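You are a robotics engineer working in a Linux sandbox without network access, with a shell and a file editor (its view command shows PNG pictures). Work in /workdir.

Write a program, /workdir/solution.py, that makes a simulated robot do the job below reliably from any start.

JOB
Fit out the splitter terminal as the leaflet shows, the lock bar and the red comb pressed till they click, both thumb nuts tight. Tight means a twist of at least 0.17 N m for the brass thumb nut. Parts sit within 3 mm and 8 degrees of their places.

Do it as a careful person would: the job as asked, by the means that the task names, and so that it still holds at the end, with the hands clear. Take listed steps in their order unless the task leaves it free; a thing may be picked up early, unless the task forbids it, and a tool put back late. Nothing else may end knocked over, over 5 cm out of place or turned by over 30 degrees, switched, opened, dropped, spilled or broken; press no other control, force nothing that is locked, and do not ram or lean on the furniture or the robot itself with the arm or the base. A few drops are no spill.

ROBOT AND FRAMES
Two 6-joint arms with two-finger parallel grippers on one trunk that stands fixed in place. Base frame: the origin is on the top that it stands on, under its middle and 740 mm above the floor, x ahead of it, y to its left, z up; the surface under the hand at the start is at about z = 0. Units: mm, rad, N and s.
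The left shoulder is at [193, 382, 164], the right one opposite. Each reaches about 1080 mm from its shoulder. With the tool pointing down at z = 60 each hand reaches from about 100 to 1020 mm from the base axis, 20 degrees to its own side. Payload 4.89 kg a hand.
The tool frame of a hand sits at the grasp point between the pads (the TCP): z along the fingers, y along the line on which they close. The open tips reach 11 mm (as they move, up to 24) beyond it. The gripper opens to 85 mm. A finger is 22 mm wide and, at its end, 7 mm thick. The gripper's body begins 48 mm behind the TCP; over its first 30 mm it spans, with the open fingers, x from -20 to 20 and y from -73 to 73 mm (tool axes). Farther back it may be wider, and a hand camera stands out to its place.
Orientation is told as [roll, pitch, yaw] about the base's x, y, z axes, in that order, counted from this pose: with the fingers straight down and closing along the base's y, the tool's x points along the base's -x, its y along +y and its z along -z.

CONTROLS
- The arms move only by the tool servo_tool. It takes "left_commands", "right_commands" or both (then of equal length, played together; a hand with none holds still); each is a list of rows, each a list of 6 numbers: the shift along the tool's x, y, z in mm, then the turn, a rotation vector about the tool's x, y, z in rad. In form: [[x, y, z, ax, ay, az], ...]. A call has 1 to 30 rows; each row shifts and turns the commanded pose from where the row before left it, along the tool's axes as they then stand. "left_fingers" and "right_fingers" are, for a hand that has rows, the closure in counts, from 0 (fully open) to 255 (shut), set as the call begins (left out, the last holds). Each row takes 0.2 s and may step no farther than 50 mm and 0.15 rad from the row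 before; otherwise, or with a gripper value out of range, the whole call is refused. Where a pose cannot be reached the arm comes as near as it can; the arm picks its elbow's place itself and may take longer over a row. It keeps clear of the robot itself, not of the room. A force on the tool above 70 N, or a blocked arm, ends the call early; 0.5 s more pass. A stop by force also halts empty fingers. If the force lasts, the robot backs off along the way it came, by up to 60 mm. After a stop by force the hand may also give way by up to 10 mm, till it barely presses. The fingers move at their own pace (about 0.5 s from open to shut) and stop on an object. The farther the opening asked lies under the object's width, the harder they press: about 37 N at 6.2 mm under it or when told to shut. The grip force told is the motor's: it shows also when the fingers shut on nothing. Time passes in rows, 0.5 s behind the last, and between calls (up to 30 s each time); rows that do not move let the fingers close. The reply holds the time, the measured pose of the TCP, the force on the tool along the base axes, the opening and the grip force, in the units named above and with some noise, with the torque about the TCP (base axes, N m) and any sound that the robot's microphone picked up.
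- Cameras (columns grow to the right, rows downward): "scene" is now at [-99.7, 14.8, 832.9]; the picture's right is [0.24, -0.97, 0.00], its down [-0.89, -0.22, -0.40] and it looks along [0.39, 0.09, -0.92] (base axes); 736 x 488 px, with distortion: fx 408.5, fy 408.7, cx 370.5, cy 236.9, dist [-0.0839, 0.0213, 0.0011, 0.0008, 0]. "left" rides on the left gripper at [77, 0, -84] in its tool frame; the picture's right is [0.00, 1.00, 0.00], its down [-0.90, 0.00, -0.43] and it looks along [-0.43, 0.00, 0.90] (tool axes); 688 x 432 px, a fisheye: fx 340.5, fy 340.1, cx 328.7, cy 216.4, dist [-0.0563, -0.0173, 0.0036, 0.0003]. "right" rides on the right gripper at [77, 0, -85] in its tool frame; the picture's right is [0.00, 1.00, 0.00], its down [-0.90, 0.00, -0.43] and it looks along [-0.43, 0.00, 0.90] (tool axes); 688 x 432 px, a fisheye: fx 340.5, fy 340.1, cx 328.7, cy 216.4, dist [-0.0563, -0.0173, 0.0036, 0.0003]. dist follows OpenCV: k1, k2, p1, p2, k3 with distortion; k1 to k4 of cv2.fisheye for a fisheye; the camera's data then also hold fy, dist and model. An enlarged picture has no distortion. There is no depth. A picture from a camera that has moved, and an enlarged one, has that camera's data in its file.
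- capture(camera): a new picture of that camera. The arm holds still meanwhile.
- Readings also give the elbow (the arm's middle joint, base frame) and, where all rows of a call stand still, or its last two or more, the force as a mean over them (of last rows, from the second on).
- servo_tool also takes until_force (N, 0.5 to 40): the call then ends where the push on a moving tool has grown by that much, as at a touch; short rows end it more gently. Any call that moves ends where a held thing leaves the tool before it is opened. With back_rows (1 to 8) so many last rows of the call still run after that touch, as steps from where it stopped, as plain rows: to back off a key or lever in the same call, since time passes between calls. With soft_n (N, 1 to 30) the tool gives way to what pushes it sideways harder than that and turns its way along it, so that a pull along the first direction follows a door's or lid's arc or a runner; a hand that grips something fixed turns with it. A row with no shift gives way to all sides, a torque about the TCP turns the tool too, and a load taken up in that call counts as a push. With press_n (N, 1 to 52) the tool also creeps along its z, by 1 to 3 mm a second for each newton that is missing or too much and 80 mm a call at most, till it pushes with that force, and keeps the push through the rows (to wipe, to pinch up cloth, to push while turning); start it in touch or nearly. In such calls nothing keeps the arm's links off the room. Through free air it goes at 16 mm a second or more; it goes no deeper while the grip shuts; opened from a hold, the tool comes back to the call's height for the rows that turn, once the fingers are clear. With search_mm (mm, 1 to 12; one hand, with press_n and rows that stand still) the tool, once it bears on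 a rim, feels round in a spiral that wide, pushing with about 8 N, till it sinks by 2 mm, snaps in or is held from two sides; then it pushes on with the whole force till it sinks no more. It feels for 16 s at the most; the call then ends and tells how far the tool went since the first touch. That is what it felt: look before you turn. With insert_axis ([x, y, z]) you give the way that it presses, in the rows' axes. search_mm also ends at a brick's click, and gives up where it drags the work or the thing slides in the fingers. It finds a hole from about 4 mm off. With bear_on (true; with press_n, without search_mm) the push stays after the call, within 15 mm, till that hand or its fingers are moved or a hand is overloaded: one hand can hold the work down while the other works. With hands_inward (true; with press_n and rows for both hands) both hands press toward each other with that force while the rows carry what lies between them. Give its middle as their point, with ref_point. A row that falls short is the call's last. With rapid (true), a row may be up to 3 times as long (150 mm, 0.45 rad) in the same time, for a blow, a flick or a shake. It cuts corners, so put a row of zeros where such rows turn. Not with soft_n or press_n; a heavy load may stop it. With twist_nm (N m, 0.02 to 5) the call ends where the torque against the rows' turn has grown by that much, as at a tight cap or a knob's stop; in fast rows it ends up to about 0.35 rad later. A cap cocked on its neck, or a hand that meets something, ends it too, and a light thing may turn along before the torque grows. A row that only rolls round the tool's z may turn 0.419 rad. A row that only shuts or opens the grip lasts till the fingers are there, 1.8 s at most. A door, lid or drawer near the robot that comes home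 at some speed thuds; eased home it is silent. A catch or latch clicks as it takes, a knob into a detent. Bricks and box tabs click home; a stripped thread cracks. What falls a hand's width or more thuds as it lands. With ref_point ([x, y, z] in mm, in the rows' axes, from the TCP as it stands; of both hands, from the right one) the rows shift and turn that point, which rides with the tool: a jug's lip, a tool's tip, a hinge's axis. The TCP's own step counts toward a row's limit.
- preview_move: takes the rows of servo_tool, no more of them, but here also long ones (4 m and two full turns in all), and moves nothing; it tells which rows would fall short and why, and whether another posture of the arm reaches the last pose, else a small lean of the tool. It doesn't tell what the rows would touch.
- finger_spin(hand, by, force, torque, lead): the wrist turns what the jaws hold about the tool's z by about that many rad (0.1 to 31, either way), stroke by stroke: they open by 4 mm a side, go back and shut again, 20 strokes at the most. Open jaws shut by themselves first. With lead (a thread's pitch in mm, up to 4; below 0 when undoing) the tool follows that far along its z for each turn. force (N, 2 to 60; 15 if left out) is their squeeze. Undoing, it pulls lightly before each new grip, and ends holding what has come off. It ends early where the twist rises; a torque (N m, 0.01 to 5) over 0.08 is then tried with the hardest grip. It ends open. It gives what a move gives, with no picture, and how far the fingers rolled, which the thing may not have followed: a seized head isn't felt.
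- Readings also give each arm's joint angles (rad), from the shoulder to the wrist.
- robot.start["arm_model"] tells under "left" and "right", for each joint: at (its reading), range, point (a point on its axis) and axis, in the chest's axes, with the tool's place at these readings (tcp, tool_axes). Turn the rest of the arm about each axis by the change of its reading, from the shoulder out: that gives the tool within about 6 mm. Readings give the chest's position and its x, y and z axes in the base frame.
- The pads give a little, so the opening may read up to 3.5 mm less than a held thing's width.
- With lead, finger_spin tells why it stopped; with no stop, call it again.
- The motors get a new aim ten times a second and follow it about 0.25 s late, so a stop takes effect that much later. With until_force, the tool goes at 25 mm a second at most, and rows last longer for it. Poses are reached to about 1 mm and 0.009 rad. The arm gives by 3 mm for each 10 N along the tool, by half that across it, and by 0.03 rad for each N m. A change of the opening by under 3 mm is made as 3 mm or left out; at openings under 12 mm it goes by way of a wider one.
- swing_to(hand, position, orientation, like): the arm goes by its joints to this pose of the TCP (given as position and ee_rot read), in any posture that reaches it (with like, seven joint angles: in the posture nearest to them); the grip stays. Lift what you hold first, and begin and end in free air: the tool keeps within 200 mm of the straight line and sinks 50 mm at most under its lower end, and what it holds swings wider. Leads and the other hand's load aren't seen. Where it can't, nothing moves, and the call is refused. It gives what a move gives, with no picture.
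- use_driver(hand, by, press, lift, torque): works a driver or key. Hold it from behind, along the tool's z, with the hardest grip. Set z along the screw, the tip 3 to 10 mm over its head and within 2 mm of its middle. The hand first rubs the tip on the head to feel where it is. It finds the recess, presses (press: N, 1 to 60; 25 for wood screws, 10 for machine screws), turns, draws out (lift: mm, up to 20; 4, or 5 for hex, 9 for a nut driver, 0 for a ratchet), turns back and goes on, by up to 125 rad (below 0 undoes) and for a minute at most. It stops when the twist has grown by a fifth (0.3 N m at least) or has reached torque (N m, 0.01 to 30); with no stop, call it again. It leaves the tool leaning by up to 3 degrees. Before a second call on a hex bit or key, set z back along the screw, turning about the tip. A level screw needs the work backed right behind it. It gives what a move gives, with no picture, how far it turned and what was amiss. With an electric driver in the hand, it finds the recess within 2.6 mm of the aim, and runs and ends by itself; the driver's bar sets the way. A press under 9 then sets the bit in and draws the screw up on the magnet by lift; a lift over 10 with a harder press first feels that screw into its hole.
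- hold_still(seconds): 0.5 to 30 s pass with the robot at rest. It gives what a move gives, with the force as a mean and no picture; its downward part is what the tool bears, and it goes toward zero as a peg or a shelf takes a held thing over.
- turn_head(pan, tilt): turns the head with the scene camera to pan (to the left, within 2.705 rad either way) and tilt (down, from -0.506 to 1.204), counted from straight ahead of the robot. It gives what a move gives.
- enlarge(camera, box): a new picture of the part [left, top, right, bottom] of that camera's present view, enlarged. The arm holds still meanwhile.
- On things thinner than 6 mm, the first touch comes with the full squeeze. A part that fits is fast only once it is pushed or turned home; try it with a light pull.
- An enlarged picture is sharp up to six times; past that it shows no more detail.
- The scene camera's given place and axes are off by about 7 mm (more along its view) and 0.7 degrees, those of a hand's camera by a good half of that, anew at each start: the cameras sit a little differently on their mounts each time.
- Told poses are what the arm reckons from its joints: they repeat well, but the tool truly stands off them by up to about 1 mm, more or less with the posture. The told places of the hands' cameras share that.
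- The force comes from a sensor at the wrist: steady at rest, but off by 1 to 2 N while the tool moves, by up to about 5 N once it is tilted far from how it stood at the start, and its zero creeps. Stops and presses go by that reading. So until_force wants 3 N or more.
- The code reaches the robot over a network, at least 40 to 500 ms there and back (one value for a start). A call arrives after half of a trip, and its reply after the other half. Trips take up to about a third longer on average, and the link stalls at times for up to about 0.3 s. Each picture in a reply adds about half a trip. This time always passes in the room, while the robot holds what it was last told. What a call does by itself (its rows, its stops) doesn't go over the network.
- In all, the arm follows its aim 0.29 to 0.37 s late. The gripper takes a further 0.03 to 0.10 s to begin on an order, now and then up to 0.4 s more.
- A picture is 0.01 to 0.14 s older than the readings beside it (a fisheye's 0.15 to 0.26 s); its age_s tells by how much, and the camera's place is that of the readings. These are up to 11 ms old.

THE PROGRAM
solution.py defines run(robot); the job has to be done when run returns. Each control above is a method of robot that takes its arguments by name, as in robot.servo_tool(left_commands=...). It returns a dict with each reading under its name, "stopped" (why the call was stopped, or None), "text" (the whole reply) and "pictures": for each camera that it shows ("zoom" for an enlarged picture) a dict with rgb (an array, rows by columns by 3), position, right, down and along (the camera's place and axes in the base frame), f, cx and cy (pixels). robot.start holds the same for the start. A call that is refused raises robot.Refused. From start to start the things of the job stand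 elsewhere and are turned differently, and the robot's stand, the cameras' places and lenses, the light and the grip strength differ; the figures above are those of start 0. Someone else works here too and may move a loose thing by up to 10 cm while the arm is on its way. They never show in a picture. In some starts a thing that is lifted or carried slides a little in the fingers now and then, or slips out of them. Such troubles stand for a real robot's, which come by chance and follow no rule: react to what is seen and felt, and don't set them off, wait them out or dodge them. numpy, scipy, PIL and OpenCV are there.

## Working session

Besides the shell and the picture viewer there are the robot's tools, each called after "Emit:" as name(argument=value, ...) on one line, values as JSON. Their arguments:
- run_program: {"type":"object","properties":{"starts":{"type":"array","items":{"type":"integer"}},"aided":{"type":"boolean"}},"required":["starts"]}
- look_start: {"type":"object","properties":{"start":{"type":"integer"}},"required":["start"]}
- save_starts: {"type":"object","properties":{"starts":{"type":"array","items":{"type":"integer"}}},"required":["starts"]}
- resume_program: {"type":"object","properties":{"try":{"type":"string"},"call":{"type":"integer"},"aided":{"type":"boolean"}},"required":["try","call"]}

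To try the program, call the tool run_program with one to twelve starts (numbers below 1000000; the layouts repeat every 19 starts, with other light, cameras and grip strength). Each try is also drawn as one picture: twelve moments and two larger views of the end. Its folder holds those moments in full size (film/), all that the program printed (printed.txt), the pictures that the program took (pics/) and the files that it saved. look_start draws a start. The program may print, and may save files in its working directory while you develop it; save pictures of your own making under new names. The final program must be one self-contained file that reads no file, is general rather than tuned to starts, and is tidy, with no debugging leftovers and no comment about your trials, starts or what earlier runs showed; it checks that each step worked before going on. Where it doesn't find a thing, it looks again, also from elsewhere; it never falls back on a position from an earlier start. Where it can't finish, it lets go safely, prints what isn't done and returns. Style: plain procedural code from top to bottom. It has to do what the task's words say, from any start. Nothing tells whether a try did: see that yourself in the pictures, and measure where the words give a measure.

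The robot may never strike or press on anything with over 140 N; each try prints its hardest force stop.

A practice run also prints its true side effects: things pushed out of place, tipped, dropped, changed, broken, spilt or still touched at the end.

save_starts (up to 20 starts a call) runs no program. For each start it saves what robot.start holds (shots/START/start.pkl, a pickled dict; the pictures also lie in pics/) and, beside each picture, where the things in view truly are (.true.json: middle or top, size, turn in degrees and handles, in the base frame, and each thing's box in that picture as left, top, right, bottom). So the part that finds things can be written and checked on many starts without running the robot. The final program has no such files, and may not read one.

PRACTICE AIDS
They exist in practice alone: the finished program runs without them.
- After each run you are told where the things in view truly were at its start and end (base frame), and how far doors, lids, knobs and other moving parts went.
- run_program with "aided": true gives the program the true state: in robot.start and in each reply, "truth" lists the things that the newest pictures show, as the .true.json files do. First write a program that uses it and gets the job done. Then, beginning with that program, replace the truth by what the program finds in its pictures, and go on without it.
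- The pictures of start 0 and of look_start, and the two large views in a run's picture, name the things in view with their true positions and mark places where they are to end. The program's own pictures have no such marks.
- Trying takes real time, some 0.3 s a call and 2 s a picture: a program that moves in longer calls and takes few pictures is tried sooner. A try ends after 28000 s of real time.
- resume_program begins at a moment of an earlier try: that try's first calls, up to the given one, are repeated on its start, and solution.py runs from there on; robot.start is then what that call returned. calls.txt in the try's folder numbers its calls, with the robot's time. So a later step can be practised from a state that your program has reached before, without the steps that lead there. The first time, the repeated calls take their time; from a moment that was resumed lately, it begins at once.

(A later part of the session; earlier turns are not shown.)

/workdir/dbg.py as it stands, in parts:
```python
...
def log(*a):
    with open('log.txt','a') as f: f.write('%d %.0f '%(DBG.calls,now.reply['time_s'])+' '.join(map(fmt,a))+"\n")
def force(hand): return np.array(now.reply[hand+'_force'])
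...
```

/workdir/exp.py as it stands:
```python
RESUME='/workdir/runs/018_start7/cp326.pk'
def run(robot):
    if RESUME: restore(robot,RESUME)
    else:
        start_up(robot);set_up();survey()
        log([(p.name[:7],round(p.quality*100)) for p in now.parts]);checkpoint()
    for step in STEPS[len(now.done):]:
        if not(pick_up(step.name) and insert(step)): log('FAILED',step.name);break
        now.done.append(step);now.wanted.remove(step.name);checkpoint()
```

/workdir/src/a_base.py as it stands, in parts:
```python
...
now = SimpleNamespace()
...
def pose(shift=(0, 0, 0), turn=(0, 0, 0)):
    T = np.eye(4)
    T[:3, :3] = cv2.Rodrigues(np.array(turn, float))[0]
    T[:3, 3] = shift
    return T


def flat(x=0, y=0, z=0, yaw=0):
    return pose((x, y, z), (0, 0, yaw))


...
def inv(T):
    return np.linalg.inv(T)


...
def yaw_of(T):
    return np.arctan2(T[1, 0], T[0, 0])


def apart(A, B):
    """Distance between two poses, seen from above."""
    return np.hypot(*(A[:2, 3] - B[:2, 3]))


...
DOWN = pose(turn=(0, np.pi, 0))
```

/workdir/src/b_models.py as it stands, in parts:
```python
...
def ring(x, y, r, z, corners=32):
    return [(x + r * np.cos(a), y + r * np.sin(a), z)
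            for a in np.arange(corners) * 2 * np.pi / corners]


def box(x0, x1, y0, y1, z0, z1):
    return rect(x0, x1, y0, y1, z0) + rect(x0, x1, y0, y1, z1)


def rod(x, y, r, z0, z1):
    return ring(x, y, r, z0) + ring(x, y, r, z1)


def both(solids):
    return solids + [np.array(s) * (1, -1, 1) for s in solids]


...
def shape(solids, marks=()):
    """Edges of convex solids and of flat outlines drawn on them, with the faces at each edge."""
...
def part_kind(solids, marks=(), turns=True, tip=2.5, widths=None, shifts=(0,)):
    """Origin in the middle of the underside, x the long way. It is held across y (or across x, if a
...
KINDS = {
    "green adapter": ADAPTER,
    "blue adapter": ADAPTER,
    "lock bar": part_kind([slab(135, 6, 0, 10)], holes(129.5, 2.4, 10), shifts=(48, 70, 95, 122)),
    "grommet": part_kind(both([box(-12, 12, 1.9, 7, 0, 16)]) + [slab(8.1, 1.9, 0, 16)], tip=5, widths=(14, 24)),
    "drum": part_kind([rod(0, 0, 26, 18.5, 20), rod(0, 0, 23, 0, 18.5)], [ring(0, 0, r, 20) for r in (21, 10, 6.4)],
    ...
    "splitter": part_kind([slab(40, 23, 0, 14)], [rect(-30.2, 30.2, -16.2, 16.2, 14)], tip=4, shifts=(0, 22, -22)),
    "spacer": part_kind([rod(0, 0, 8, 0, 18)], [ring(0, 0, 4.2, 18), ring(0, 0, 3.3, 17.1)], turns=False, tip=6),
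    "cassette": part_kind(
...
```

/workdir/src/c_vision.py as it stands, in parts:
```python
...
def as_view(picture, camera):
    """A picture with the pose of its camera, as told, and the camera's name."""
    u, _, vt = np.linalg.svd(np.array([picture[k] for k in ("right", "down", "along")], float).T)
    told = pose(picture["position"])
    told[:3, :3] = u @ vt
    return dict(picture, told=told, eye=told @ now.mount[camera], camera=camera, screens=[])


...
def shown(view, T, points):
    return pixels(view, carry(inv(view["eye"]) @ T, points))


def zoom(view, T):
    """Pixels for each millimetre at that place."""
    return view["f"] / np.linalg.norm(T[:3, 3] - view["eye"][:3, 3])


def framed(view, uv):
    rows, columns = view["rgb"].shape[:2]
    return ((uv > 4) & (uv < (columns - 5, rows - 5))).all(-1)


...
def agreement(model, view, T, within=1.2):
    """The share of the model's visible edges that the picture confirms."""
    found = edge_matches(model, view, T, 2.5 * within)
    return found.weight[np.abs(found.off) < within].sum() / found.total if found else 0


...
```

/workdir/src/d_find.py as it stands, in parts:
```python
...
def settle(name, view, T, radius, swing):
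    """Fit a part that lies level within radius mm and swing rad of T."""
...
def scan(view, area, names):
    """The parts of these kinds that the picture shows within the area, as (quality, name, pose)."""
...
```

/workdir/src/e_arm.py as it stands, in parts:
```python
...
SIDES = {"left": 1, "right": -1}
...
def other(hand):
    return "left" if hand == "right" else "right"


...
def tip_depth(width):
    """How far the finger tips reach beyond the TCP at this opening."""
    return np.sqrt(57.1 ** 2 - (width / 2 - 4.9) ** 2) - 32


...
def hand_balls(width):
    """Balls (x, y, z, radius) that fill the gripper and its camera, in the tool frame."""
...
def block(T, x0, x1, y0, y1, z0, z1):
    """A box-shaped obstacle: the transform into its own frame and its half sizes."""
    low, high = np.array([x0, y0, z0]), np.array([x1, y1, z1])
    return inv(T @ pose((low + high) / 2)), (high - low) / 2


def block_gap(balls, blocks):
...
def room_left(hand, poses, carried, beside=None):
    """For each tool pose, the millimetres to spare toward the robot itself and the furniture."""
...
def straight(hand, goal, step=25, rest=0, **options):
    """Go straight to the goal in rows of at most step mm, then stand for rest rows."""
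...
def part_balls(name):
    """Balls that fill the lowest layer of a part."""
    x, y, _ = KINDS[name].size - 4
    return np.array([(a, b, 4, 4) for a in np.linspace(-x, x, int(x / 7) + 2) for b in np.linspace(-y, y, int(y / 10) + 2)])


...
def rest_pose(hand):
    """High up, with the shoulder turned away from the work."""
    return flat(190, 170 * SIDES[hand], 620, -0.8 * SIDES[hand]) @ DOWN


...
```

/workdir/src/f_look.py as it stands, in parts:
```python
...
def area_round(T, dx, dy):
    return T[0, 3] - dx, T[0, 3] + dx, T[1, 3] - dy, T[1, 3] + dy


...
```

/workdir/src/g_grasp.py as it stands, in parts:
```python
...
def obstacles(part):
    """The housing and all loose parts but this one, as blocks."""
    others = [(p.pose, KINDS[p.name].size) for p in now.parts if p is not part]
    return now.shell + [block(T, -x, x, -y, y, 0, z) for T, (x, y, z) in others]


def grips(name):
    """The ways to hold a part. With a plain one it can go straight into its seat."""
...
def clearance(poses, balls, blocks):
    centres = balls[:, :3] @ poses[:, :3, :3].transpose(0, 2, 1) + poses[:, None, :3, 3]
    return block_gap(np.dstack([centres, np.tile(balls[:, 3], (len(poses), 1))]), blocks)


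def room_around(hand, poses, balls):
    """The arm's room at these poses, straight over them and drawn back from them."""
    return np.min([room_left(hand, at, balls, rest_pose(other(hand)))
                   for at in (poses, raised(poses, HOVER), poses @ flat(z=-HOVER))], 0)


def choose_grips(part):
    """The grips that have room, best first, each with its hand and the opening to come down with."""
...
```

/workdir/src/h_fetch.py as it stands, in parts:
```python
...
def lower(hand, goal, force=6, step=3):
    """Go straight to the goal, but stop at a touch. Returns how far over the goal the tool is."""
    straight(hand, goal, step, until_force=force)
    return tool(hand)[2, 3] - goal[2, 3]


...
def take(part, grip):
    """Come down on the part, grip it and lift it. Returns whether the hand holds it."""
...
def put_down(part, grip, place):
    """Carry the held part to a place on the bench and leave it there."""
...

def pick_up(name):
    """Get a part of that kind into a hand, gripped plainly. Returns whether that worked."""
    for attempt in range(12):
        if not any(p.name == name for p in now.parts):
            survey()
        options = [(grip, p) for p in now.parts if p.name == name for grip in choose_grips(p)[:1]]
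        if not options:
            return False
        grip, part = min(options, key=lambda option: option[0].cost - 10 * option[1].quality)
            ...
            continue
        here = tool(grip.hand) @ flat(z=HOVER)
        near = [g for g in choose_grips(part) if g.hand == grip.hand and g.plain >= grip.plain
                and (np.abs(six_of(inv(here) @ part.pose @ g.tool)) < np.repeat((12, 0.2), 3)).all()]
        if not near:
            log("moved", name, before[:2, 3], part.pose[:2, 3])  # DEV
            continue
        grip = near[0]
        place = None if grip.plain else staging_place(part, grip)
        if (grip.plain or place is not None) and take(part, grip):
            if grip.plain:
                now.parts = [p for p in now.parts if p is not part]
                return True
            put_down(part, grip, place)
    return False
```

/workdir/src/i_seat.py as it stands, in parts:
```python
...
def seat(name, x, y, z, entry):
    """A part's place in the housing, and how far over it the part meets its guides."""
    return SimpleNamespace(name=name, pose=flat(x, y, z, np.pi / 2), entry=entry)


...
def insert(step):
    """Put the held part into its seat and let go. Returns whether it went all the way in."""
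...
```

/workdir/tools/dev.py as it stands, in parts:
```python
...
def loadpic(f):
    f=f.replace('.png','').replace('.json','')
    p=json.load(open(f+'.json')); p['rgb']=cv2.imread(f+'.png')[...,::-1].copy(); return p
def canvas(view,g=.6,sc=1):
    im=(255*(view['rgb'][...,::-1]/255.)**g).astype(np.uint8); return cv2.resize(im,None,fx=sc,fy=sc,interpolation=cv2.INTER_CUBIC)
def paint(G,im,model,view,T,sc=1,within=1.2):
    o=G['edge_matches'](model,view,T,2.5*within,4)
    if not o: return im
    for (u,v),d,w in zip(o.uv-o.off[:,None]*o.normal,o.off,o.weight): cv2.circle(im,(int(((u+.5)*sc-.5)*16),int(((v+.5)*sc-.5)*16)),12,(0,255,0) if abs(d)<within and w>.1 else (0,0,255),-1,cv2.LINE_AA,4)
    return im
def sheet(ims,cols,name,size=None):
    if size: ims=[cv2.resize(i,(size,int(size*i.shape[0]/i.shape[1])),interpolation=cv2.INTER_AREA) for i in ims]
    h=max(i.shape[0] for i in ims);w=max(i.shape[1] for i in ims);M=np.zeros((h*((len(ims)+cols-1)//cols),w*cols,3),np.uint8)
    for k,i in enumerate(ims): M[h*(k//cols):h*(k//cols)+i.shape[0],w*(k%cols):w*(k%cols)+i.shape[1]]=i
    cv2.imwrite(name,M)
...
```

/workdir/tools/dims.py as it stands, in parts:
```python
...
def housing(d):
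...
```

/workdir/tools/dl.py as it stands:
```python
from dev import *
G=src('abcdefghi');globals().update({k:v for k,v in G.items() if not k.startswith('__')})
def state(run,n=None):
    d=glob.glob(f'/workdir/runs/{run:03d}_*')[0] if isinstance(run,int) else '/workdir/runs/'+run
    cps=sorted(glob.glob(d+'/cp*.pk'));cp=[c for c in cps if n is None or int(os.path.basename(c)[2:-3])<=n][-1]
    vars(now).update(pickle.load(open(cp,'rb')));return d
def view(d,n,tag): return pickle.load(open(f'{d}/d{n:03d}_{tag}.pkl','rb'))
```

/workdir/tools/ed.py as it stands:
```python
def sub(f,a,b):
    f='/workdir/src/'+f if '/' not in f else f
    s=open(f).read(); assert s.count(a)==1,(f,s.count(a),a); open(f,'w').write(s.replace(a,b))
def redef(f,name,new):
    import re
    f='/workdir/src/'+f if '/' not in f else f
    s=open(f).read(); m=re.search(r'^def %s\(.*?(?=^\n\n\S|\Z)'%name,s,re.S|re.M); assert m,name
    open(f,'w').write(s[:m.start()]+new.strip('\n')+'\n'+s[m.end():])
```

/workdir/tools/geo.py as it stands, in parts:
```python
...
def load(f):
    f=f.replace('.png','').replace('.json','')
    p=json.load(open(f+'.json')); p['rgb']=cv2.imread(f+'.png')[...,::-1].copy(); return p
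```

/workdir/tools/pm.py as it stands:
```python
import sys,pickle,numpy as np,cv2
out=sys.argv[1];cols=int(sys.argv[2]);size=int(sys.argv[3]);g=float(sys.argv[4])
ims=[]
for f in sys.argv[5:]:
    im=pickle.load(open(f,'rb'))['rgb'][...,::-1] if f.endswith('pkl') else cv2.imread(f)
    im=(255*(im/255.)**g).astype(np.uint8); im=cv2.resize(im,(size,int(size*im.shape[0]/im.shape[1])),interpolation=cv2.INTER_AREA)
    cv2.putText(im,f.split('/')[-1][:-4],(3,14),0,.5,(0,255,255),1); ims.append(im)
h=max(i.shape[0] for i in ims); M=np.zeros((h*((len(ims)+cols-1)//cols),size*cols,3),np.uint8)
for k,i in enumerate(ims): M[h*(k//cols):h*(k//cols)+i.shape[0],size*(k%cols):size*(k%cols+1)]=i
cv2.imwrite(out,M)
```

Emit:
resume_program(try="018_start7", call=326)

```text
start 7: the program ran to its end; ended at 725 s after 66 calls; force stops 0; side effects: none; picture: runs/019_start7/film.png
truly, at the start (base frame, mm): black splitter block middle [526.0, 377.0, 7.0], turned -109.0 degrees; green duplex adapter middle [107.0, 151.0, 5.0], turned -32.0 degrees; green duplex adapter middle [367.0, 195.0, 5.0], turned -110.0 degrees; green duplex adapter middle [148.0, 318.0, 5.0], turned 36.0 degrees; blue duplex adapter middle [177.0, 9.0, 5.0], turned 94.0 degrees; blue duplex adapter middle [424.0, 508.0, 5.0], turned 9.0 degrees; routing drum middle [254.0, 508.0, 10.0], turned -18.0 degrees; cable grommet middle [461.0, 251.0, 8.0], turned 7.0 degrees; tray spacer middle [227.0, -234.0, 9.0], turned 104.0 degrees; routing drum middle [353.0, 306.0, 10.0], turned -34.0 degrees; cable grommet middle [353.0, 426.0, 8.0], turned -100.0 degrees; tray spacer middle [209.0, -305.0, 9.0], turned 30.0 degrees; cream splice cassette middle [334.0, -258.0, 6.0],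 turned -152.0 degrees; clear cassette cover middle [477.0, -513.0, 8.0], turned -92.0 degrees; orange lock bar middle [451.0, 9.0, 5.0], turned 102.0 degrees; brass thumb nut middle [350.0, -362.0, 9.0], turned 160.0 degrees
truly, at the end (base frame, mm): black splitter block middle [335.0, -21.0, 11.0], turned -90.0 degrees; green duplex adapter middle [252.0, 43.0, 19.0], turned -90.0 degrees; green duplex adapter middle [252.0, 85.0, 19.0], turned -90.0 degrees; green duplex adapter middle [252.0, 0.0, 19.0], turned 90.0 degrees; green duplex adapter middle [252.0, -41.0, 19.0], turned -90.0 degrees; blue duplex adapter middle [252.0, -83.0, 19.0], turned 90.0 degrees; blue duplex adapter middle [252.0, -125.0, 19.0], turned -90.0 degrees; routing drum middle [335.0, -126.0, 14.0], turned 116.0 degrees; cable grommet middle [398.0, -65.0, 22.0], turned -90.0 degrees; tray spacer middle [336.0, 38.0, 13.0], turned -100.0 degrees; routing drum middle [335.0, 84.0, 14.0], turned 34.0 degrees; cable grommet middle [398.0, 25.0, 22.0], turned -90.0 degrees; tray spacer middle [335.0, -78.0, 13.0], turned 48.0 degrees; cream splice cassette middle [335.0, -20.0, 28.0], turned -90.0 degrees; clear cassette cover middle [477.0, -513.0, 8.0], turned -92.0 degrees; orange lock bar middle [252.0, -20.0, 29.0], turned 90.0 degrees
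```

```bash
cd /workdir && cut -c1-400 runs/019_start7/log.txt
```

```text
334 628 take spacer right False short 0.40 width 14.80 28.00 [-0.1 -0.3 0.6]
338 635 put down [230.75 -220.59] -0.15 stopped in row 9 (right hand)
343 641 not there spacer [230.75 -220.59]
353 658 not there spacer [232.7 -221.56]
367 682 take spacer right True short 0.30 width 16.00 34.10 [0.3 -0.1 0.6]
371 687 load [0.34 1.76 -0.01 0.06 -0.04 0. ] 0.73
371 687 loose [0.45 1.79 -0.19 0.16 2.9 0. ] 0.77
371 687 seat [-0.05 0.26 -0.11 0.08 -0.09 0.15] 0.76
373 695 insert spacer miss [-0.54 -0.02 0.65 -3.47 2.69 3.02] short -1.04 [-1.7 -5.7 7.4] [-0.03 0.06 0.02] None
376 698 seat [0.25 0.05 0.06 -0.25 -0.17 0.14] 0.68
376 698 seated [0.86 -0.09 0.19 -0.28 1. -0. ] 0.78
376 698 CHECKPOINT
383 710 take cassette right True short -0.80 width 56.00 38.40 [0.2 -0.2 0.5]
387 716 load [-2.85 -1.98 0.05 -0.02 -0.05 -0.94] 0.64
387 716 loose [-2.83 -2. 0.17 0.01 -1.83 -1.49] 0.63
387 716 seat [-0.17 0.15 -0.2 0.04 -0.13 -0.1 ] 0.78
389 722 insert cassette miss [-0.08 0.36 0.09 0.55 -3.8 -1.27] short -0.80 [0.3 0.4 1.5] [-0.03 -0.02 0.03] None
392 725 seat [0.1 0.34 -0.44 -0.08 -0.16 0.18] 0.62
392 725 seated [0.13 -0.07 -0.58 -0.8 0.28 -3.25] 0.80
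392 725 CHECKPOINT
392 725 FAILED comb
```

```bash
cd /workdir && cat > tools/d10.py <<'E'
from dl import *
d=state(19,392);ims=[]
for p in now.parts: print(p.name,p.pose[:2,3],np.degrees(yaw_of(p.pose)).round(),round(p.quality,2),len(choose_grips(p)))
print(now.housing[:3,3])
p=[p for p in now.parts if p.name=='comb'][0]
for hand in SIDES:
  for width in KINDS['comb'].widths:
    some=[w for w in grips('comb') if w.width==width];poses=np.array([p.pose@w.tool for w in some]);b=hand_balls(width+7)
    print(hand,width,room_around(hand,poses,b).round(),clearance(poses,b,obstacles(p)).round())
for n in (343,353):
    v=view(d,n,'look');P=flat(231,-221)
    f=scan(v,area_round(P,130,130),['spacer'])
    for q,nm,T in f: print(n,nm,round(q,2),T[:3,3],round(agreement(KINDS[nm],v,T),2))
    T=settle('spacer',v,P,5,0);print(T[:3,3],agreement(KINDS['spacer'],v,T))
    u=shown(v,T,[(0,0,10)])[0].astype(int);im=canvas(v,.8,6);im2=paint(G,im.copy(),KINDS['spacer'],v,T,6)
    for i in (im,im2): ims.append(i[u[1]*6-200:u[1]*6+200,u[0]*6-200:u[0]*6+200])
sheet(ims,4,'/workdir/v/a.png')
E
cd tools && python d10.py
```

```text
comb [ 567.41 -285.12] -169.0 0.78 0
thumb nut [ 352.2  -362.54] 0.0 0.68 362
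thumb nut [ 364.37 -495.25] -0.0 0.76 230
cover [ 479.62 -514.85] 88.0 0.61 50
[337.02 -20.74  -0.05]
left 24.2 [-28. -21. -33. -20. -99. -19. -99. -17. -99. -28. -33. -21. -99. -20. -99. -19. -99. -17.] [99. 99. 99. 99. 99. 99. 99. 99. 99. 99. 99. 99. 99. 99. 99. 89. 99. 70.]
left 40 [-17. -99. -32. -99. -35. -99. -40. -99. -41. -20. -32. -99. -35. -99. -40. -99. -41. -99.] [99. 99. 99. 99. 99. 99. 99. 99. 99. 99. 99. 99. 99. 96. 99. 81. 99. 69.]
right 24.2 [-28. -21. -33. -20. -99. -19. -99. -17. -99. -28. -33. -21. -32. -20. -37. -19. -66. -17.] [99. 99. 99. 99. 99. 99. 99. 99. 99. 99. 99. 99. 99. 99. 99. 89. 99. 70.]
right 40 [-17. -14. -32. -12. -35. -25. -40. -39. -41. -20. -32. -33. -35. -47. -40. -58. -41. -60.] [99. 99. 99. 99. 99. 99. 99. 99. 99. 99. 99. 99. 99. 96. 99. 81. 99. 69.]
343 spacer 0.31 [ 231.74 -221.8     0.  ] 0.31
[ 232.14 -222.52    0.  ] 0.33652807491332654
353 spacer 0.31 [ 231.95 -222.11    0.  ] 0.31
[ 231.61 -220.78    0.  ] 0.24360369627882394
```

View /workdir/v/a.png

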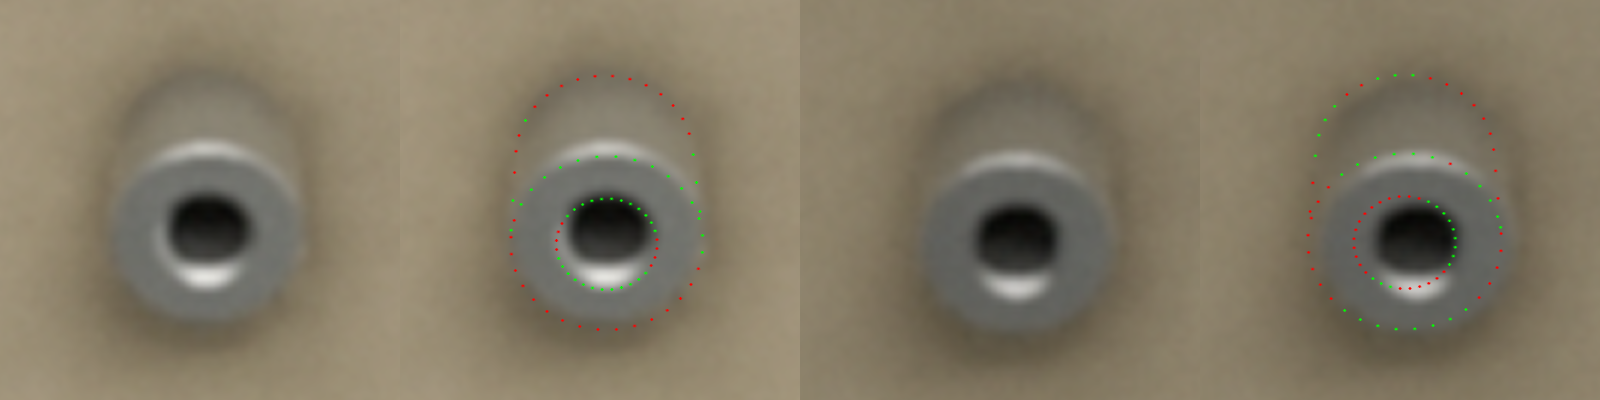

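```bash
cd /workdir && ls runs/019_start7/pics | head -30 | tr '\n' ' '; cat > tools/d11.py <<'E'
from dl import *
d=state(19,392)
for into,half in now.furniture: T=inv(into);print(T[:3,3],half,np.degrees(yaw_of(T)).round())
fs=sorted(glob.glob(d+'/pics/*zoom.png'));ims=[]
for f in fs:
    p=loadpic(f)
    if p['position'][2]>800:
        v=as_view(p,'scene');u=shown(v,np.eye(4),[(567,-285,0)])[0]
        if framed(v,u): print(f,u);ims.append(canvas(v))
sheet(ims[:1],1,'/workdir/v/a.png')
E
cd tools && python d11.py
```

```text
376_zoom.json 376_zoom.png 381_zoom.json 381_zoom.png 394_zoom.json 394_zoom.png 396_zoom.json 396_zoom.png 397_zoom.json 397_zoom.png 398_zoom.json 398_zoom.png 399_zoom.json 399_zoom.png 400_zoom.json 400_zoom.png 401_zoom.json 401_zoom.png 405_zoom.json 405_zoom.png 407_zoom.json 407_zoom.png 408_zoom.json 408_zoom.png 409_zoom.json 409_zoom.png 410_zoom.json 410_zoom.png 411_zoom.json 411_zoom.png [1136.95  -21.86  160.29] [400. 900. 160.] -0.0
[288.21 897.3  140.11] [450. 282. 140.] -0.0
[  927.93 -1069.12   390.  ] [607.5 352.5 440. ] -0.0
[635.16 459.35  42.17] [47.5 47.5 42. ] -0.0
[ 655.37 -478.68   57.5 ] [ 81.  107.5  57.5] -0.0
[589.53 -41.56 136.3 ] [157.5 211.    5. ] -0.0
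[608.74 -41.49   5.43] [ 95. 211.   4.] -0.0
[655.89 -41.56  86.64] [ 47.5 211.   85. ] -0.0
/workdir/runs/019_start7/pics/399_zoom.png [225.22 175.33]
/workdir/runs/019_start7/pics/400_zoom.png [707.17 163.34]
/workdir/runs/019_start7/pics/410_zoom.png [225.22 175.33]
/workdir/runs/019_start7/pics/411_zoom.png [707.17 163.34]
```

View /workdir/v/a.png

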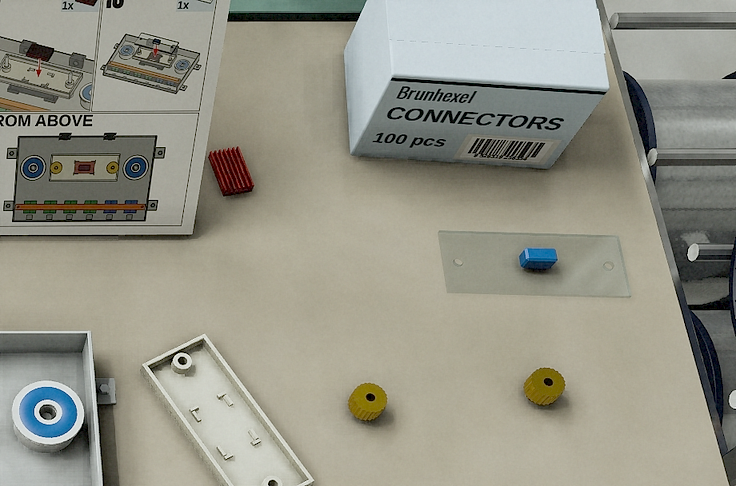

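```bash
cd /workdir && cat > src/g_grasp.py <<'E'

# ---------------------------------------------------------------- choosing a grip

HOVER = 64


def raised(T, height):
    return pose((0, 0, height)) @ T


def obstacles(part):
    """The housing and all loose parts but this one, as blocks."""
    others = [(p.pose, KINDS[p.name].size) for p in now.parts if p is not part]
    return now.shell + [block(T, -x, x, -y, y, 0, z) for T, (x, y, z) in others]


def grips(name):
    """The ways to hold a part. With a plain one it can go straight into its seat."""
    kind, ways = KINDS[name], []
    for quarter, shift, pitch, extra in itertools.product(
            np.arange(0, 4, 1 if kind.turns else 0.25), kind.shifts,
            (0, 0.15, -0.15, 0.3, -0.3, 0.45, -0.45, 0.6, -0.6), (14, 8)):
        across = int(quarter) % 2 * kind.turns
        if across < len(kind.widths):
            width = kind.widths[across]
            tip = (-shift - 6 * np.sign(pitch) * (abs(pitch) > 0.2), 0, kind.tip + 11 * np.sin(abs(pitch)))
            plain = not (across or pitch or shift != kind.shifts[0])
            ways.append(SimpleNamespace(
                tool=flat(yaw=quarter * np.pi / 2) @ pose(tip, (0, pitch, 0)) @ DOWN @ flat(z=-tip_depth(width)),
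                width=width, open=width + extra, plain=plain,
                cost=20 * (not plain) + 20 * abs(pitch) + 4 * across + abs(shift - kind.shifts[0]) / 15 - extra / 3))
    return ways


def touches(name):
    """The ways to set the shut fingers on top of a part, to slide it."""
    ways = []
    for yaw, roll, pitch in itertools.product(np.arange(16) * np.pi / 8, (0, 0.2, -0.2, 0.4, -0.4), (0, 0.25, -0.25, 0.5, -0.5)):
        T = flat(yaw=yaw) @ pose(turn=(roll, pitch, 0)) @ DOWN
        corner = np.r_[-np.sign(T[2, :2].round(3)) * (11, 7), tip_depth(0)]
        ways.append(SimpleNamespace(tool=flat(z=KINDS[name].size[2]) @ T @ pose(-corner), width=0, open=0,
                                    plain=False, cost=70 + 10 * np.hypot(2 * roll, pitch)))
    return ways


def clearance(poses, balls, blocks):
    centres = balls[:, :3] @ poses[:, :3, :3].transpose(0, 2, 1) + poses[:, None, :3, 3]
    return block_gap(np.dstack([centres, np.tile(balls[:, 3], (len(poses), 1))]), blocks)


def room_around(hand, poses, balls):
    """The arm's room at these poses, straight over them and drawn back from them."""
    return np.min([room_left(hand, at, balls, rest_pose(other(hand)))
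                   for at in (poses, raised(poses, HOVER), poses @ flat(z=-HOVER))], 0)


def with_room(part, ways, place):
    """Those ways that have room with the part at that place, each with its hand, best first."""
    chosen, blocks = [], obstacles(part)
    for hand, wide in itertools.product(SIDES, sorted({way.open for way in ways})):
        some = [way for way in ways if way.open == wide]
        poses, balls = np.array([place @ way.tool for way in some]), hand_balls(wide)
        reach = np.hypot(*(place[:2, 3] - (60, 420 * SIDES[hand])))
        for way, room, gap in zip(some, room_around(hand, poses, balls), clearance(poses, balls, blocks)):
            if room > 0 and gap > 1:
                cost = way.cost + 12 / gap + 30 / (room + 3) + reach / 200
                chosen.append(SimpleNamespace(**{**vars(way), "hand": hand, "cost": cost}))
    return sorted(chosen, key=lambda grip: grip.cost)


def choose_grips(part):
    return with_room(part, grips(part.name), part.pose) or with_room(part, touches(part.name), part.pose)


def free_places(part, places, hand):
    """Those of the places (part poses) where the part would lie clear and could be gripped plainly."""
    blocks = obstacles(part) + now.furniture
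    places = places[clearance(places, part_balls(part.name), blocks) > 9]
    good = np.zeros(len(places), bool)
    for way in [way for way in grips(part.name) if way.plain][::2 if KINDS[part.name].turns else 8]:
        poses, balls = places @ way.tool, hand_balls(way.open)
        good |= (clearance(poses, balls, blocks) > 6) & (room_around(hand, poses, balls) > 6)
    return places[good]


def staging_place(part, grip):
    """The nearest place on the bench where the part can be put down and taken again plainly."""
    spread = [now.housing @ flat(x, y) for x in range(-250, 131, 12) for y in range(-450, 451, 25)]
    spread.sort(key=lambda T: apart(T, part.pose) + 0.5 * apart(T, now.housing))
    yaws = [yaw_of(part.pose)] + [yaw_of(now.housing) + k * np.pi / 2 for k in range(4)] * KINDS[part.name].turns
    for first in range(0, len(spread), 60):
        places = np.array([flat(*T[:2, 3], 0, yaw) for T in spread[first:first + 60] for yaw in yaws])
        for place in free_places(part, places, grip.hand):
            poses, balls = (place @ grip.tool)[None], hand_balls(grip.open)
            if min(clearance(poses, balls, obstacles(part)), room_around(grip.hand, poses, balls)) > 4:
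                return place
    return None


def sliding_place(part, touch):
    """The nearest place to which the part can be slid in a straight line, and where it can be gripped."""
    blocks, body, ways = obstacles(part) + now.furniture, part_balls(part.name), grips(part.name)
    least = min(3, clearance(part.pose[None], body, blocks)[0] - 0.5)
    for distance, turn in itertools.product(range(20, 150, 15), np.arange(16) * np.pi / 8):
        line = np.array([part.pose @ flat(d * np.cos(turn), d * np.sin(turn)) for d in np.linspace(0, distance, 9)])
        poses = line @ touch.tool
        if (clearance(line, body, blocks).min() > least and clearance(poses, hand_balls(0), blocks).min() > 1
                and room_around(touch.hand, poses, hand_balls(0)).min() > 0
                and with_room(part, ways, line[-3]) and with_room(part, ways, line[-1])):
            return line[-1]
    return None
E
python - <<'E'
import sys; sys.path.insert(0,'tools')
from ed import *
sub('b_models.py','rod(0, 0, 8, 0, 18)], [ring(0, 0, 4.2, 18), ring(0, 0, 3.3, 17.1)]','rod(0, 0, 8, 0, 17.3)], [ring(0, 0, 4.2, 18), ring(0, 0, 3.3, 17.3)]')
sub('h_fetch.py','''def pick_up(name):''','''def slide(part, touch, place):
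    """Set the shut fingers on the part and slide it to that place."""
    hand, goal = touch.hand, part.pose @ touch.tool
    straight(hand, raised(goal, 8), width=0, rest=1)
    if abs(lower(hand, raised(goal, -5), 4, 2) - 5) < 3.5:
        straight(hand, raised(tool(hand), -2))
        log("slide", tool(hand)[2, 3] - goal[2, 3], force(hand), part.pose[:2, 3], place[:2, 3])  # DEV
        straight(hand, place @ inv(part.pose) @ tool(hand), 5, until_force=15)
        part.pose = flat(*(tool(hand) @ inv(touch.tool))[:2, 3], 0, yaw_of(part.pose))
        log("slid", force(hand), now.reply["stopped"])  # DEV
    straight(hand, raised(tool(hand), HOVER))


def pick_up(name):''')
sub('h_fetch.py','''        place = None if grip.plain else staging_place(part, grip)
        if (grip.plain or place is not None) and take(part, grip):
            if grip.plain:
                now.parts = [p for p in now.parts if p is not part]
                return True
            put_down(part, grip, place)
''','''        if grip.plain:
            if take(part, grip):
                now.parts = [p for p in now.parts if p is not part]
                return True
        elif grip.width:
            place = staging_place(part, grip)
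            if place is not None and take(part, grip):
                put_down(part, grip, place)
        else:
            place = sliding_place(part, grip)
            if place is not None:
                slide(part, grip, place)
''')
E
cat > tools/d10.py <<'E'
from dl import *
d=state(19,392);ims=[]
p=[p for p in now.parts if p.name=='comb'][0]
t=time.time();g=choose_grips(p);print(len(g),time.time()-t)
for x in g[:3]:
    t=time.time();pl=sliding_place(p,x);print(x.hand,x.cost,(p.pose@x.tool)[:3,2],(p.pose@x.tool)[:3,0],None if pl is None else pl[:2,3],time.time()-t)
for n in (343,353):
    v=view(d,n,'look');P=flat(231,-221)
    f=scan(v,area_round(P,130,130),['spacer'])
    for q,nm,T in f: print(n,nm,round(q,2),T[:3,3],round(agreement(KINDS[nm],v,T),2))
E
cd tools && python d10.py
```

```text
32 1.2379138469696045
right 81.22740105822466 [ 0.14  0.28 -0.95] [-0.22  0.94  0.25] [ 533.11 -292.09] 1.217695713043213
right 84.36102568253484 [ 0.28  0.43 -0.86] [0.12 0.87 0.48] [ 533.11 -292.09] 0.9092493057250977
right 84.53256775860049 [ 0.28  0.43 -0.86] [-0.12 -0.87 -0.48] [ 533.11 -292.09] 0.8767435550689697
343 spacer 0.36 [ 232.63 -221.54    0.  ] 0.36
353 spacer 0.4 [ 232.33 -221.56   -0.  ] 0.4
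```

```bash
cd /workdir && python - <<'E'
import sys; sys.path.insert(0,'tools')
from ed import *
sub('b_models.py','''    "spacer": part_kind([rod(0, 0, 8, 0, 17.3)], [ring(0, 0, 4.2, 18), ring(0, 0, 3.3, 17.3)], turns=False, tip=6),''',
'''    "spacer": part_kind([ring(0, 0, 8, 17.3) + [(0, 0, 13)]],       # its top alone: the side mirrors the bench
                        [ring(0, 0, 4.2, 18), ring(0, 0, 3.3, 17.3)], turns=False, tip=6),''')
E
cd tools && python d10.py | tail -3; cd ..; sed -i "s#^RESUME=.*#RESUME='/workdir/runs/019_start7/cp392.pk'#" exp.py; ./mk
```

```text
right 84.53256775860049 [ 0.28  0.43 -0.86] [-0.12 -0.87 -0.48] [ 533.11 -292.09] 0.9399452209472656
343 spacer 0.45 [ 232.71 -221.73    0.  ] 0.45
353 spacer 0.47 [ 232.27 -221.61   -0.  ] 0.47
```

Emit:
resume_program(try="019_start7", call=392)

```text
start 7: the program ran to its end; ended at 1066 s after 97 calls; force stops 1, the hardest at 73 N; side effects: none; picture: runs/020_start7/film.png
truly, at the start (base frame, mm): black splitter block middle [526.0, 377.0, 7.0], turned -109.0 degrees; green duplex adapter middle [107.0, 151.0, 5.0], turned -32.0 degrees; green duplex adapter middle [367.0, 195.0, 5.0], turned -110.0 degrees; green duplex adapter middle [148.0, 318.0, 5.0], turned 36.0 degrees; blue duplex adapter middle [177.0, 9.0, 5.0], turned 94.0 degrees; blue duplex adapter middle [424.0, 508.0, 5.0], turned 9.0 degrees; routing drum middle [254.0, 508.0, 10.0], turned -18.0 degrees; cable grommet middle [461.0, 251.0, 8.0], turned 7.0 degrees; tray spacer middle [227.0, -234.0, 9.0], turned 104.0 degrees; routing drum middle [353.0, 306.0, 10.0], turned -34.0 degrees; cable grommet middle [353.0, 426.0, 8.0], turned -100.0 degrees; tray spacer middle [209.0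, -305.0, 9.0], turned 30.0 degrees; cream splice cassette middle [334.0, -258.0, 6.0], turned -152.0 degrees; clear cassette cover middle [477.0, -513.0, 8.0], turned -92.0 degrees; orange lock bar middle [451.0, 9.0, 5.0], turned 102.0 degrees; brass thumb nut middle [350.0, -362.0, 9.0], turned 160.0 degrees
truly, at the end (base frame, mm): black splitter block middle [335.0, -21.0, 11.0], turned -90.0 degrees; green duplex adapter middle [252.0, 43.0, 19.0], turned -90.0 degrees; green duplex adapter middle [252.0, 85.0, 19.0], turned -90.0 degrees; green duplex adapter middle [252.0, 0.0, 19.0], turned 90.0 degrees; green duplex adapter middle [252.0, -41.0, 19.0], turned -90.0 degrees; blue duplex adapter middle [252.0, -83.0, 19.0], turned 90.0 degrees; blue duplex adapter middle [252.0, -125.0, 19.0], turned -90.0 degrees; routing drum middle [335.0, -126.0, 14.0], turned 116.0 degrees; cable grommet middle [398.0, -65.0, 22.0], turned -90.0 degrees; tray spacer middle [336.0, 38.0, 13.0], turned -100.0 degrees; routing drum middle [335.0, 84.0, 14.0], turned 34.0 degrees; cable grommet middle [398.0, 25.0, 22.0], turned -90.0 degrees; cream splice cassette middle [336.0, -20.0, 27.0], turned -90.0 degrees; clear cassette cover middle [335.0, -21.0, 40.0], turned -90.0 degrees; orange lock bar middle [252.0, -20.0, 29.0], turned 90.0 degrees; brass thumb nut middle [335.0, 38.0, 45.0], turned 143.0 degrees
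```

```bash
cd /workdir && cut -c1-400 runs/020_start7/log.txt
```

```text
398 739 slide -1.60 [-1.1 0. 5.6] [566.24 -286.57] [546.57 -282.96]
399 741 slid [2.4 -0.7 4.5] None
407 751 take comb right False short -0.20 width 40.00 38.90 [0.7 -0.4 0.9]
411 758 put down [458.71 -245.9 ] 0.15 stopped in row 10 (right hand)
420 771 take comb right True short -0.30 width 24.10 38.70 [0.4 -0.4 0.6]
424 778 load [-3.5 -3.01 0.03 -0.05 -0.15 -0.03] 0.45
424 778 loose [-3.66 -3.08 0.58 -0.19 -7.47 -0.07] 0.45
424 778 tray [0.04 -0.05 -0.05 0. 0.52 -0.61] 0.54
424 778 seat [-0.31 0.09 -0.18 -0.12 -0.18 -0.09] 0.76
426 781 insert comb miss [0.6 -0.32 -0.18 -1.44 -0.59 2.22] short 3.41 [0.3 -0.4 1. ] [0.1 0.02 0.01] stopped in row 6 (right hand)
428 783 load [0.05 -2.9 0.07 -0.02 -0.07 -0.24] 0.41
428 783 loose [-0.19 -2.94 0.48 -0.1 1.03 -0.38] 0.41
428 783 tray [0.17 -0.11 -0.05 -0.03 0.55 -0.28] 0.54
428 783 seat [-0.18 0.15 -0.05 -0.19 -0.14 -0.45] 0.77
430 787 insert comb miss [-0.14 -0.42 -0.26 -1.42 -0.61 2.05] short 1.63 [0.1 0.1 1.1] [0.03 0. 0.01] stopped in row 6 (right hand)
433 789 tray [-0.5 -0.35 0. -0.04 0.56 -1.94] 0.58
433 789 seat [-0.33 0.3 0.07 -0.29 -0.24 0.28] 0.62
433 789 seated [-2.11 -0.04 -0.31 0.04 0.1 2.51] 0.63
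436 796 TEXT ['heard: snap']
436 796 press 0 0.87 -1.13 [-9.8 -9.1 47.9] : [0.0, 1.201] heard: snap
438 798 CHECKPOINT
445 809 take cover right True short -0.30 width 12.00 34.50 [0.4 0.2 0.2]
449 816 load [-0.36 -2.28 0.06 -0.04 0.13 -0.62] 0.69
449 816 loose [-0.53 -2.25 0.92 0.31 1.99 -2.86] 0.68
449 816 seat [0.1 -0.52 -0.1 -2.06 -0.11 -0.67] 0.82
451 821 insert cover miss [0.22 -0.17 0.32 0.47 3.27 4.62] short -1.29 [-1.1 1.4 6.7] [-0.35 0.12 -0.08] None
454 824 seat [-0.18 0.07 0. 0.23 -0.04 0.02] 0.85
454 824 seated [-0.88 -0.28 -0.16 2.26 -1.79 -1.31] 0.72
454 824 CHECKPOINT
461 839 take thumb nut right True short 0.20 width 24.40 43.50 [0.2 0. 0.4]
465 848 load [0.78 -1.77 -0. -0.06 -0.06 -0. ] 0.63
465 848 loose [0.86 -1.76 -0.05 -0.12 -5.04 0. ] 0.64
465 848 seat [-0.22 0.59 -0.22 0.23 -0.17 -0.09] 0.77
467 852 insert thumb nut miss [0.67 -0.51 0.15 0.54 0.37 -3.34] short 5.56 [0.7 0.6 1.1] [0. 0.12 0.01] stopped in row 10 (right hand)
468 916 spin 2.16 None : [0.0, 1.201] stops so far: 1, the hardest at 73 N fingers rolled: 19.199 strokes: 7
469 978 spin -1.24 None : [0.0, 1.201] stops so far: 1, the hardest at 73 N fingers rolled: 15.708 strokes: 6
472 980 seat [-0.24 0.13 -0.39 0.36 0.16 0.15] 0.89
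472 980 seated [-0.37 0.16 0.02 0.33 -0.4 0. ] 0.79
472 980 CHECKPOINT
479 993 take thumb nut right True short -0.30 width 24.40 43.50 [0.7 -0.3 0.1]
483 999 load [-1.59 1.85 -0.01 -0.01 -0.03 0. ] 0.67
483 999 loose [-1.61 1.85 0.17 -0.11 -5.22 0. ] 0.69
483 999 seat [-0.1 0.22 -0.12 0.21 0.03 -0.04] 0.72
485 1004 insert thumb nut miss [0.08 0.4 0.17 1.58 -1.43 -1.8 ] short 5.27 [0.2 -0.7 0.6] [-0.04 0.13 0.01] stopped in row 10 (right hand)
486 1064 spin 1.87 None : [0.0, 1.201] stops so far: 1, the hardest at 73 N fingers rolled: 16.232 strokes: 6
489 1066 seat [-0.28 0.24 -0.23 0.37 0.52 0.29] 0.77
489 1066 seated [-1.43 0.91 0.18 0.11 0.56 -0. ] 0.81
489 1066 CHECKPOINT
```

```bash
cd /workdir && grep -A45 '^#468 ' runs/020_start7/texts.txt | grep -v -e '^left' -e chest | cut -c1-300 | head -50; grep -n -i 'stop' runs/020_start7/texts.txt | grep -v 'so far' | tail -8 | cut -c1-300; rm -f v/*; R=runs/020_start7; python tools/pm.py v/a.png 3 520 1 $R/d424_load.jpg $R/d433_seated.jpg $R/d449_load.jpg $R/d465_load.jpg $R/d472_seated.jpg $R/d489_seated.jpg
```

```text
#468 finger_spin {'hand': 'right', 'by': 31, 'force': 15, 'torque': 0.25, 'lead': 1.0}
time_s: 916.4
right_position: [334.8, 37.1, 70.1]
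right_ee_rot: [0.0, -0.003, -1.925]
right_force: [0.5, 0.2, 0.5]
right_mean force: [0.29, 0.15, 0.37]
right_moment: [-0.02, 0.07, 0.01]
right_gripper_width: 37.2
right_grip_force: 0.0
right_joint angles: [0.777, 0.291, 0.0, 1.998, 2.288, 1.573, 2.702]
right_elbow: [142.0, -329.1, 570.8]
head pan, tilt: [0.0, 1.201]
stops so far: 1, the hardest at 73 N
fingers rolled: 19.199
strokes: 7
#469 finger_spin {'hand': 'right', 'by': 31, 'force': 15, 'torque': 0.25, 'lead': 1.0}
time_s: 977.6
right_position: [335.0, 37.7, 66.7]
right_ee_rot: [-0.005, -0.014, -1.935]
right_force: [0.2, 0.3, 0.0]
right_mean force: [0.24, 0.13, -0.02]
right_moment: [-0.04, 0.01, 0.01]
right_gripper_width: 36.0
right_grip_force: 0.0
right_joint angles: [0.777, 0.302, 0.0, 1.991, 2.278, 1.571, 2.712]
right_elbow: [145.0, -326.2, 569.9]
93:stopped in row 7 (right hand): the force on the tool changed by as much as was asked; the commanded pose now lies on the row's line, as far along as the tool got
386:stopped in row 10 (right hand): the force on the tool changed by as much as was asked; the commanded pose now lies on the row's line, as far along as the tool got
687:stopped in row 6 (right hand): the force on the tool changed by as much as was asked; the commanded pose now lies on the row's line, as far along as the tool got
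760:stopped in row 6 (right hand): the force on the tool changed by as much as was asked; the commanded pose now lies on the row's line, as far along as the tool got
855:stopped in row 6 (right hand): the force on the tool changed by as much as was asked; the commanded pose now lies on the row's line, as far along as the tool got
904:stopped in row 1 (right hand): the force on the tool passed its limit at 73 N (the readings are from after the stop); the commanded pose is now the measured one
1510:stopped in row 10 (right hand): the force on the tool changed by as much as was asked; the commanded pose now lies on the row's line, as far along as the tool got
1880:stopped in row 10 (right hand): the force on the tool changed by as much as was asked; the commanded pose now lies on the row's line, as far along as the tool got
```

View /workdir/v/a.png

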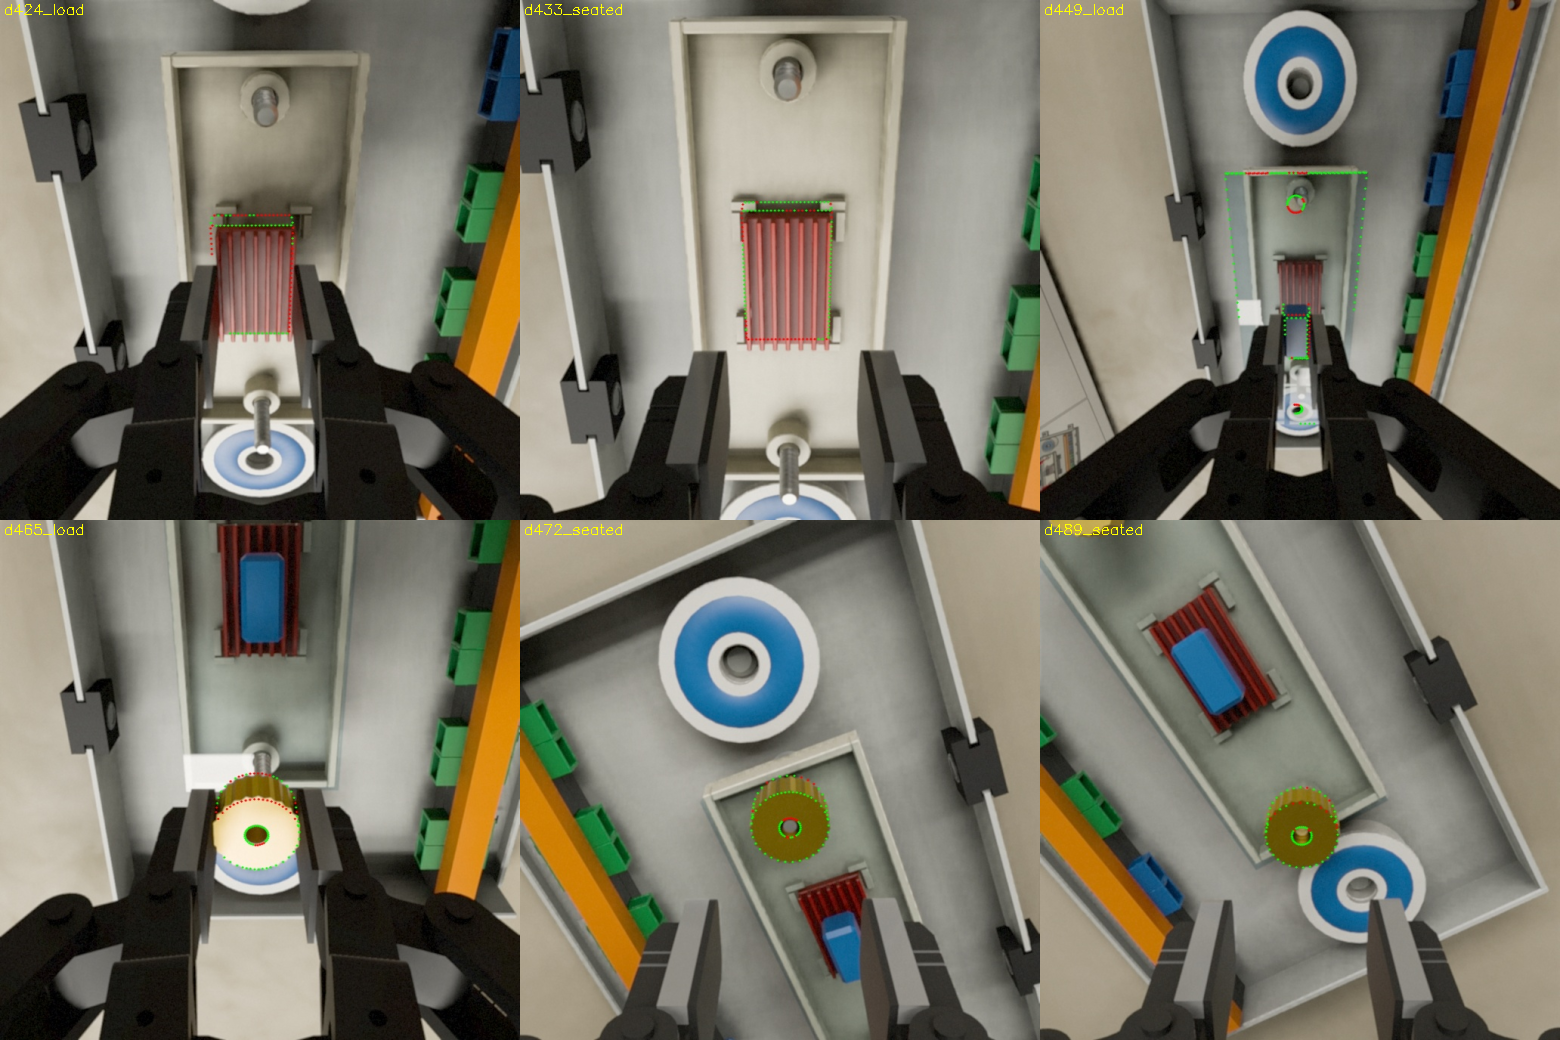

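```bash
cd /workdir && cat > tools/d10.py <<'E'
from dl import *
d=state(20,438);ims=[]
def crop(v,T,p,r,im,sc):
    u=shown(v,T,[p])[0];u=((u+.5)*sc).astype(int);im=cv2.copyMakeBorder(im,r,r,r,r,0);return im[u[1]:u[1]+2*r,u[0]:u[0]+2*r]
for n,tag in((424,'load'),(433,'seated')):
    v=view(d,n,tag);T=v['items'][0];ims.append(crop(v,T,(0,0,4),260,canvas(v,.7,2),2))
for k in(0,1):
    p=pickle.load(open(f'/workdir/meas/comb{k}.pkl','rb'));im=canvas(p,.6);ims.append(cv2.resize(im,(520,int(520*im.shape[0]/im.shape[1]))))
for n,tag in((433,'seated'),(489,'seated')):
    v=view(d,n,tag);T=v['tools'][v['camera']];w={433:28.2,489:32.4}[n];t=tip_depth(w)
    P=shape(both([box(-11,11,w/2,w/2+7,t-37.5,t)]));v['screens']=[]
    ims.append(crop(v,T,(0,0,t-20),260,paint(G,canvas(v,.6,1.5),P,v,T,1.5),1.5))
sheet(ims,3,'/workdir/v/a.png')
E
cd tools && python d10.py; grep -A22 -e '^#432 ' -e '^#488 ' ../runs/020_start7/texts.txt | grep right_gripper
```

```text
right_gripper_width: 27.9
right_gripper_width: 32.0
```

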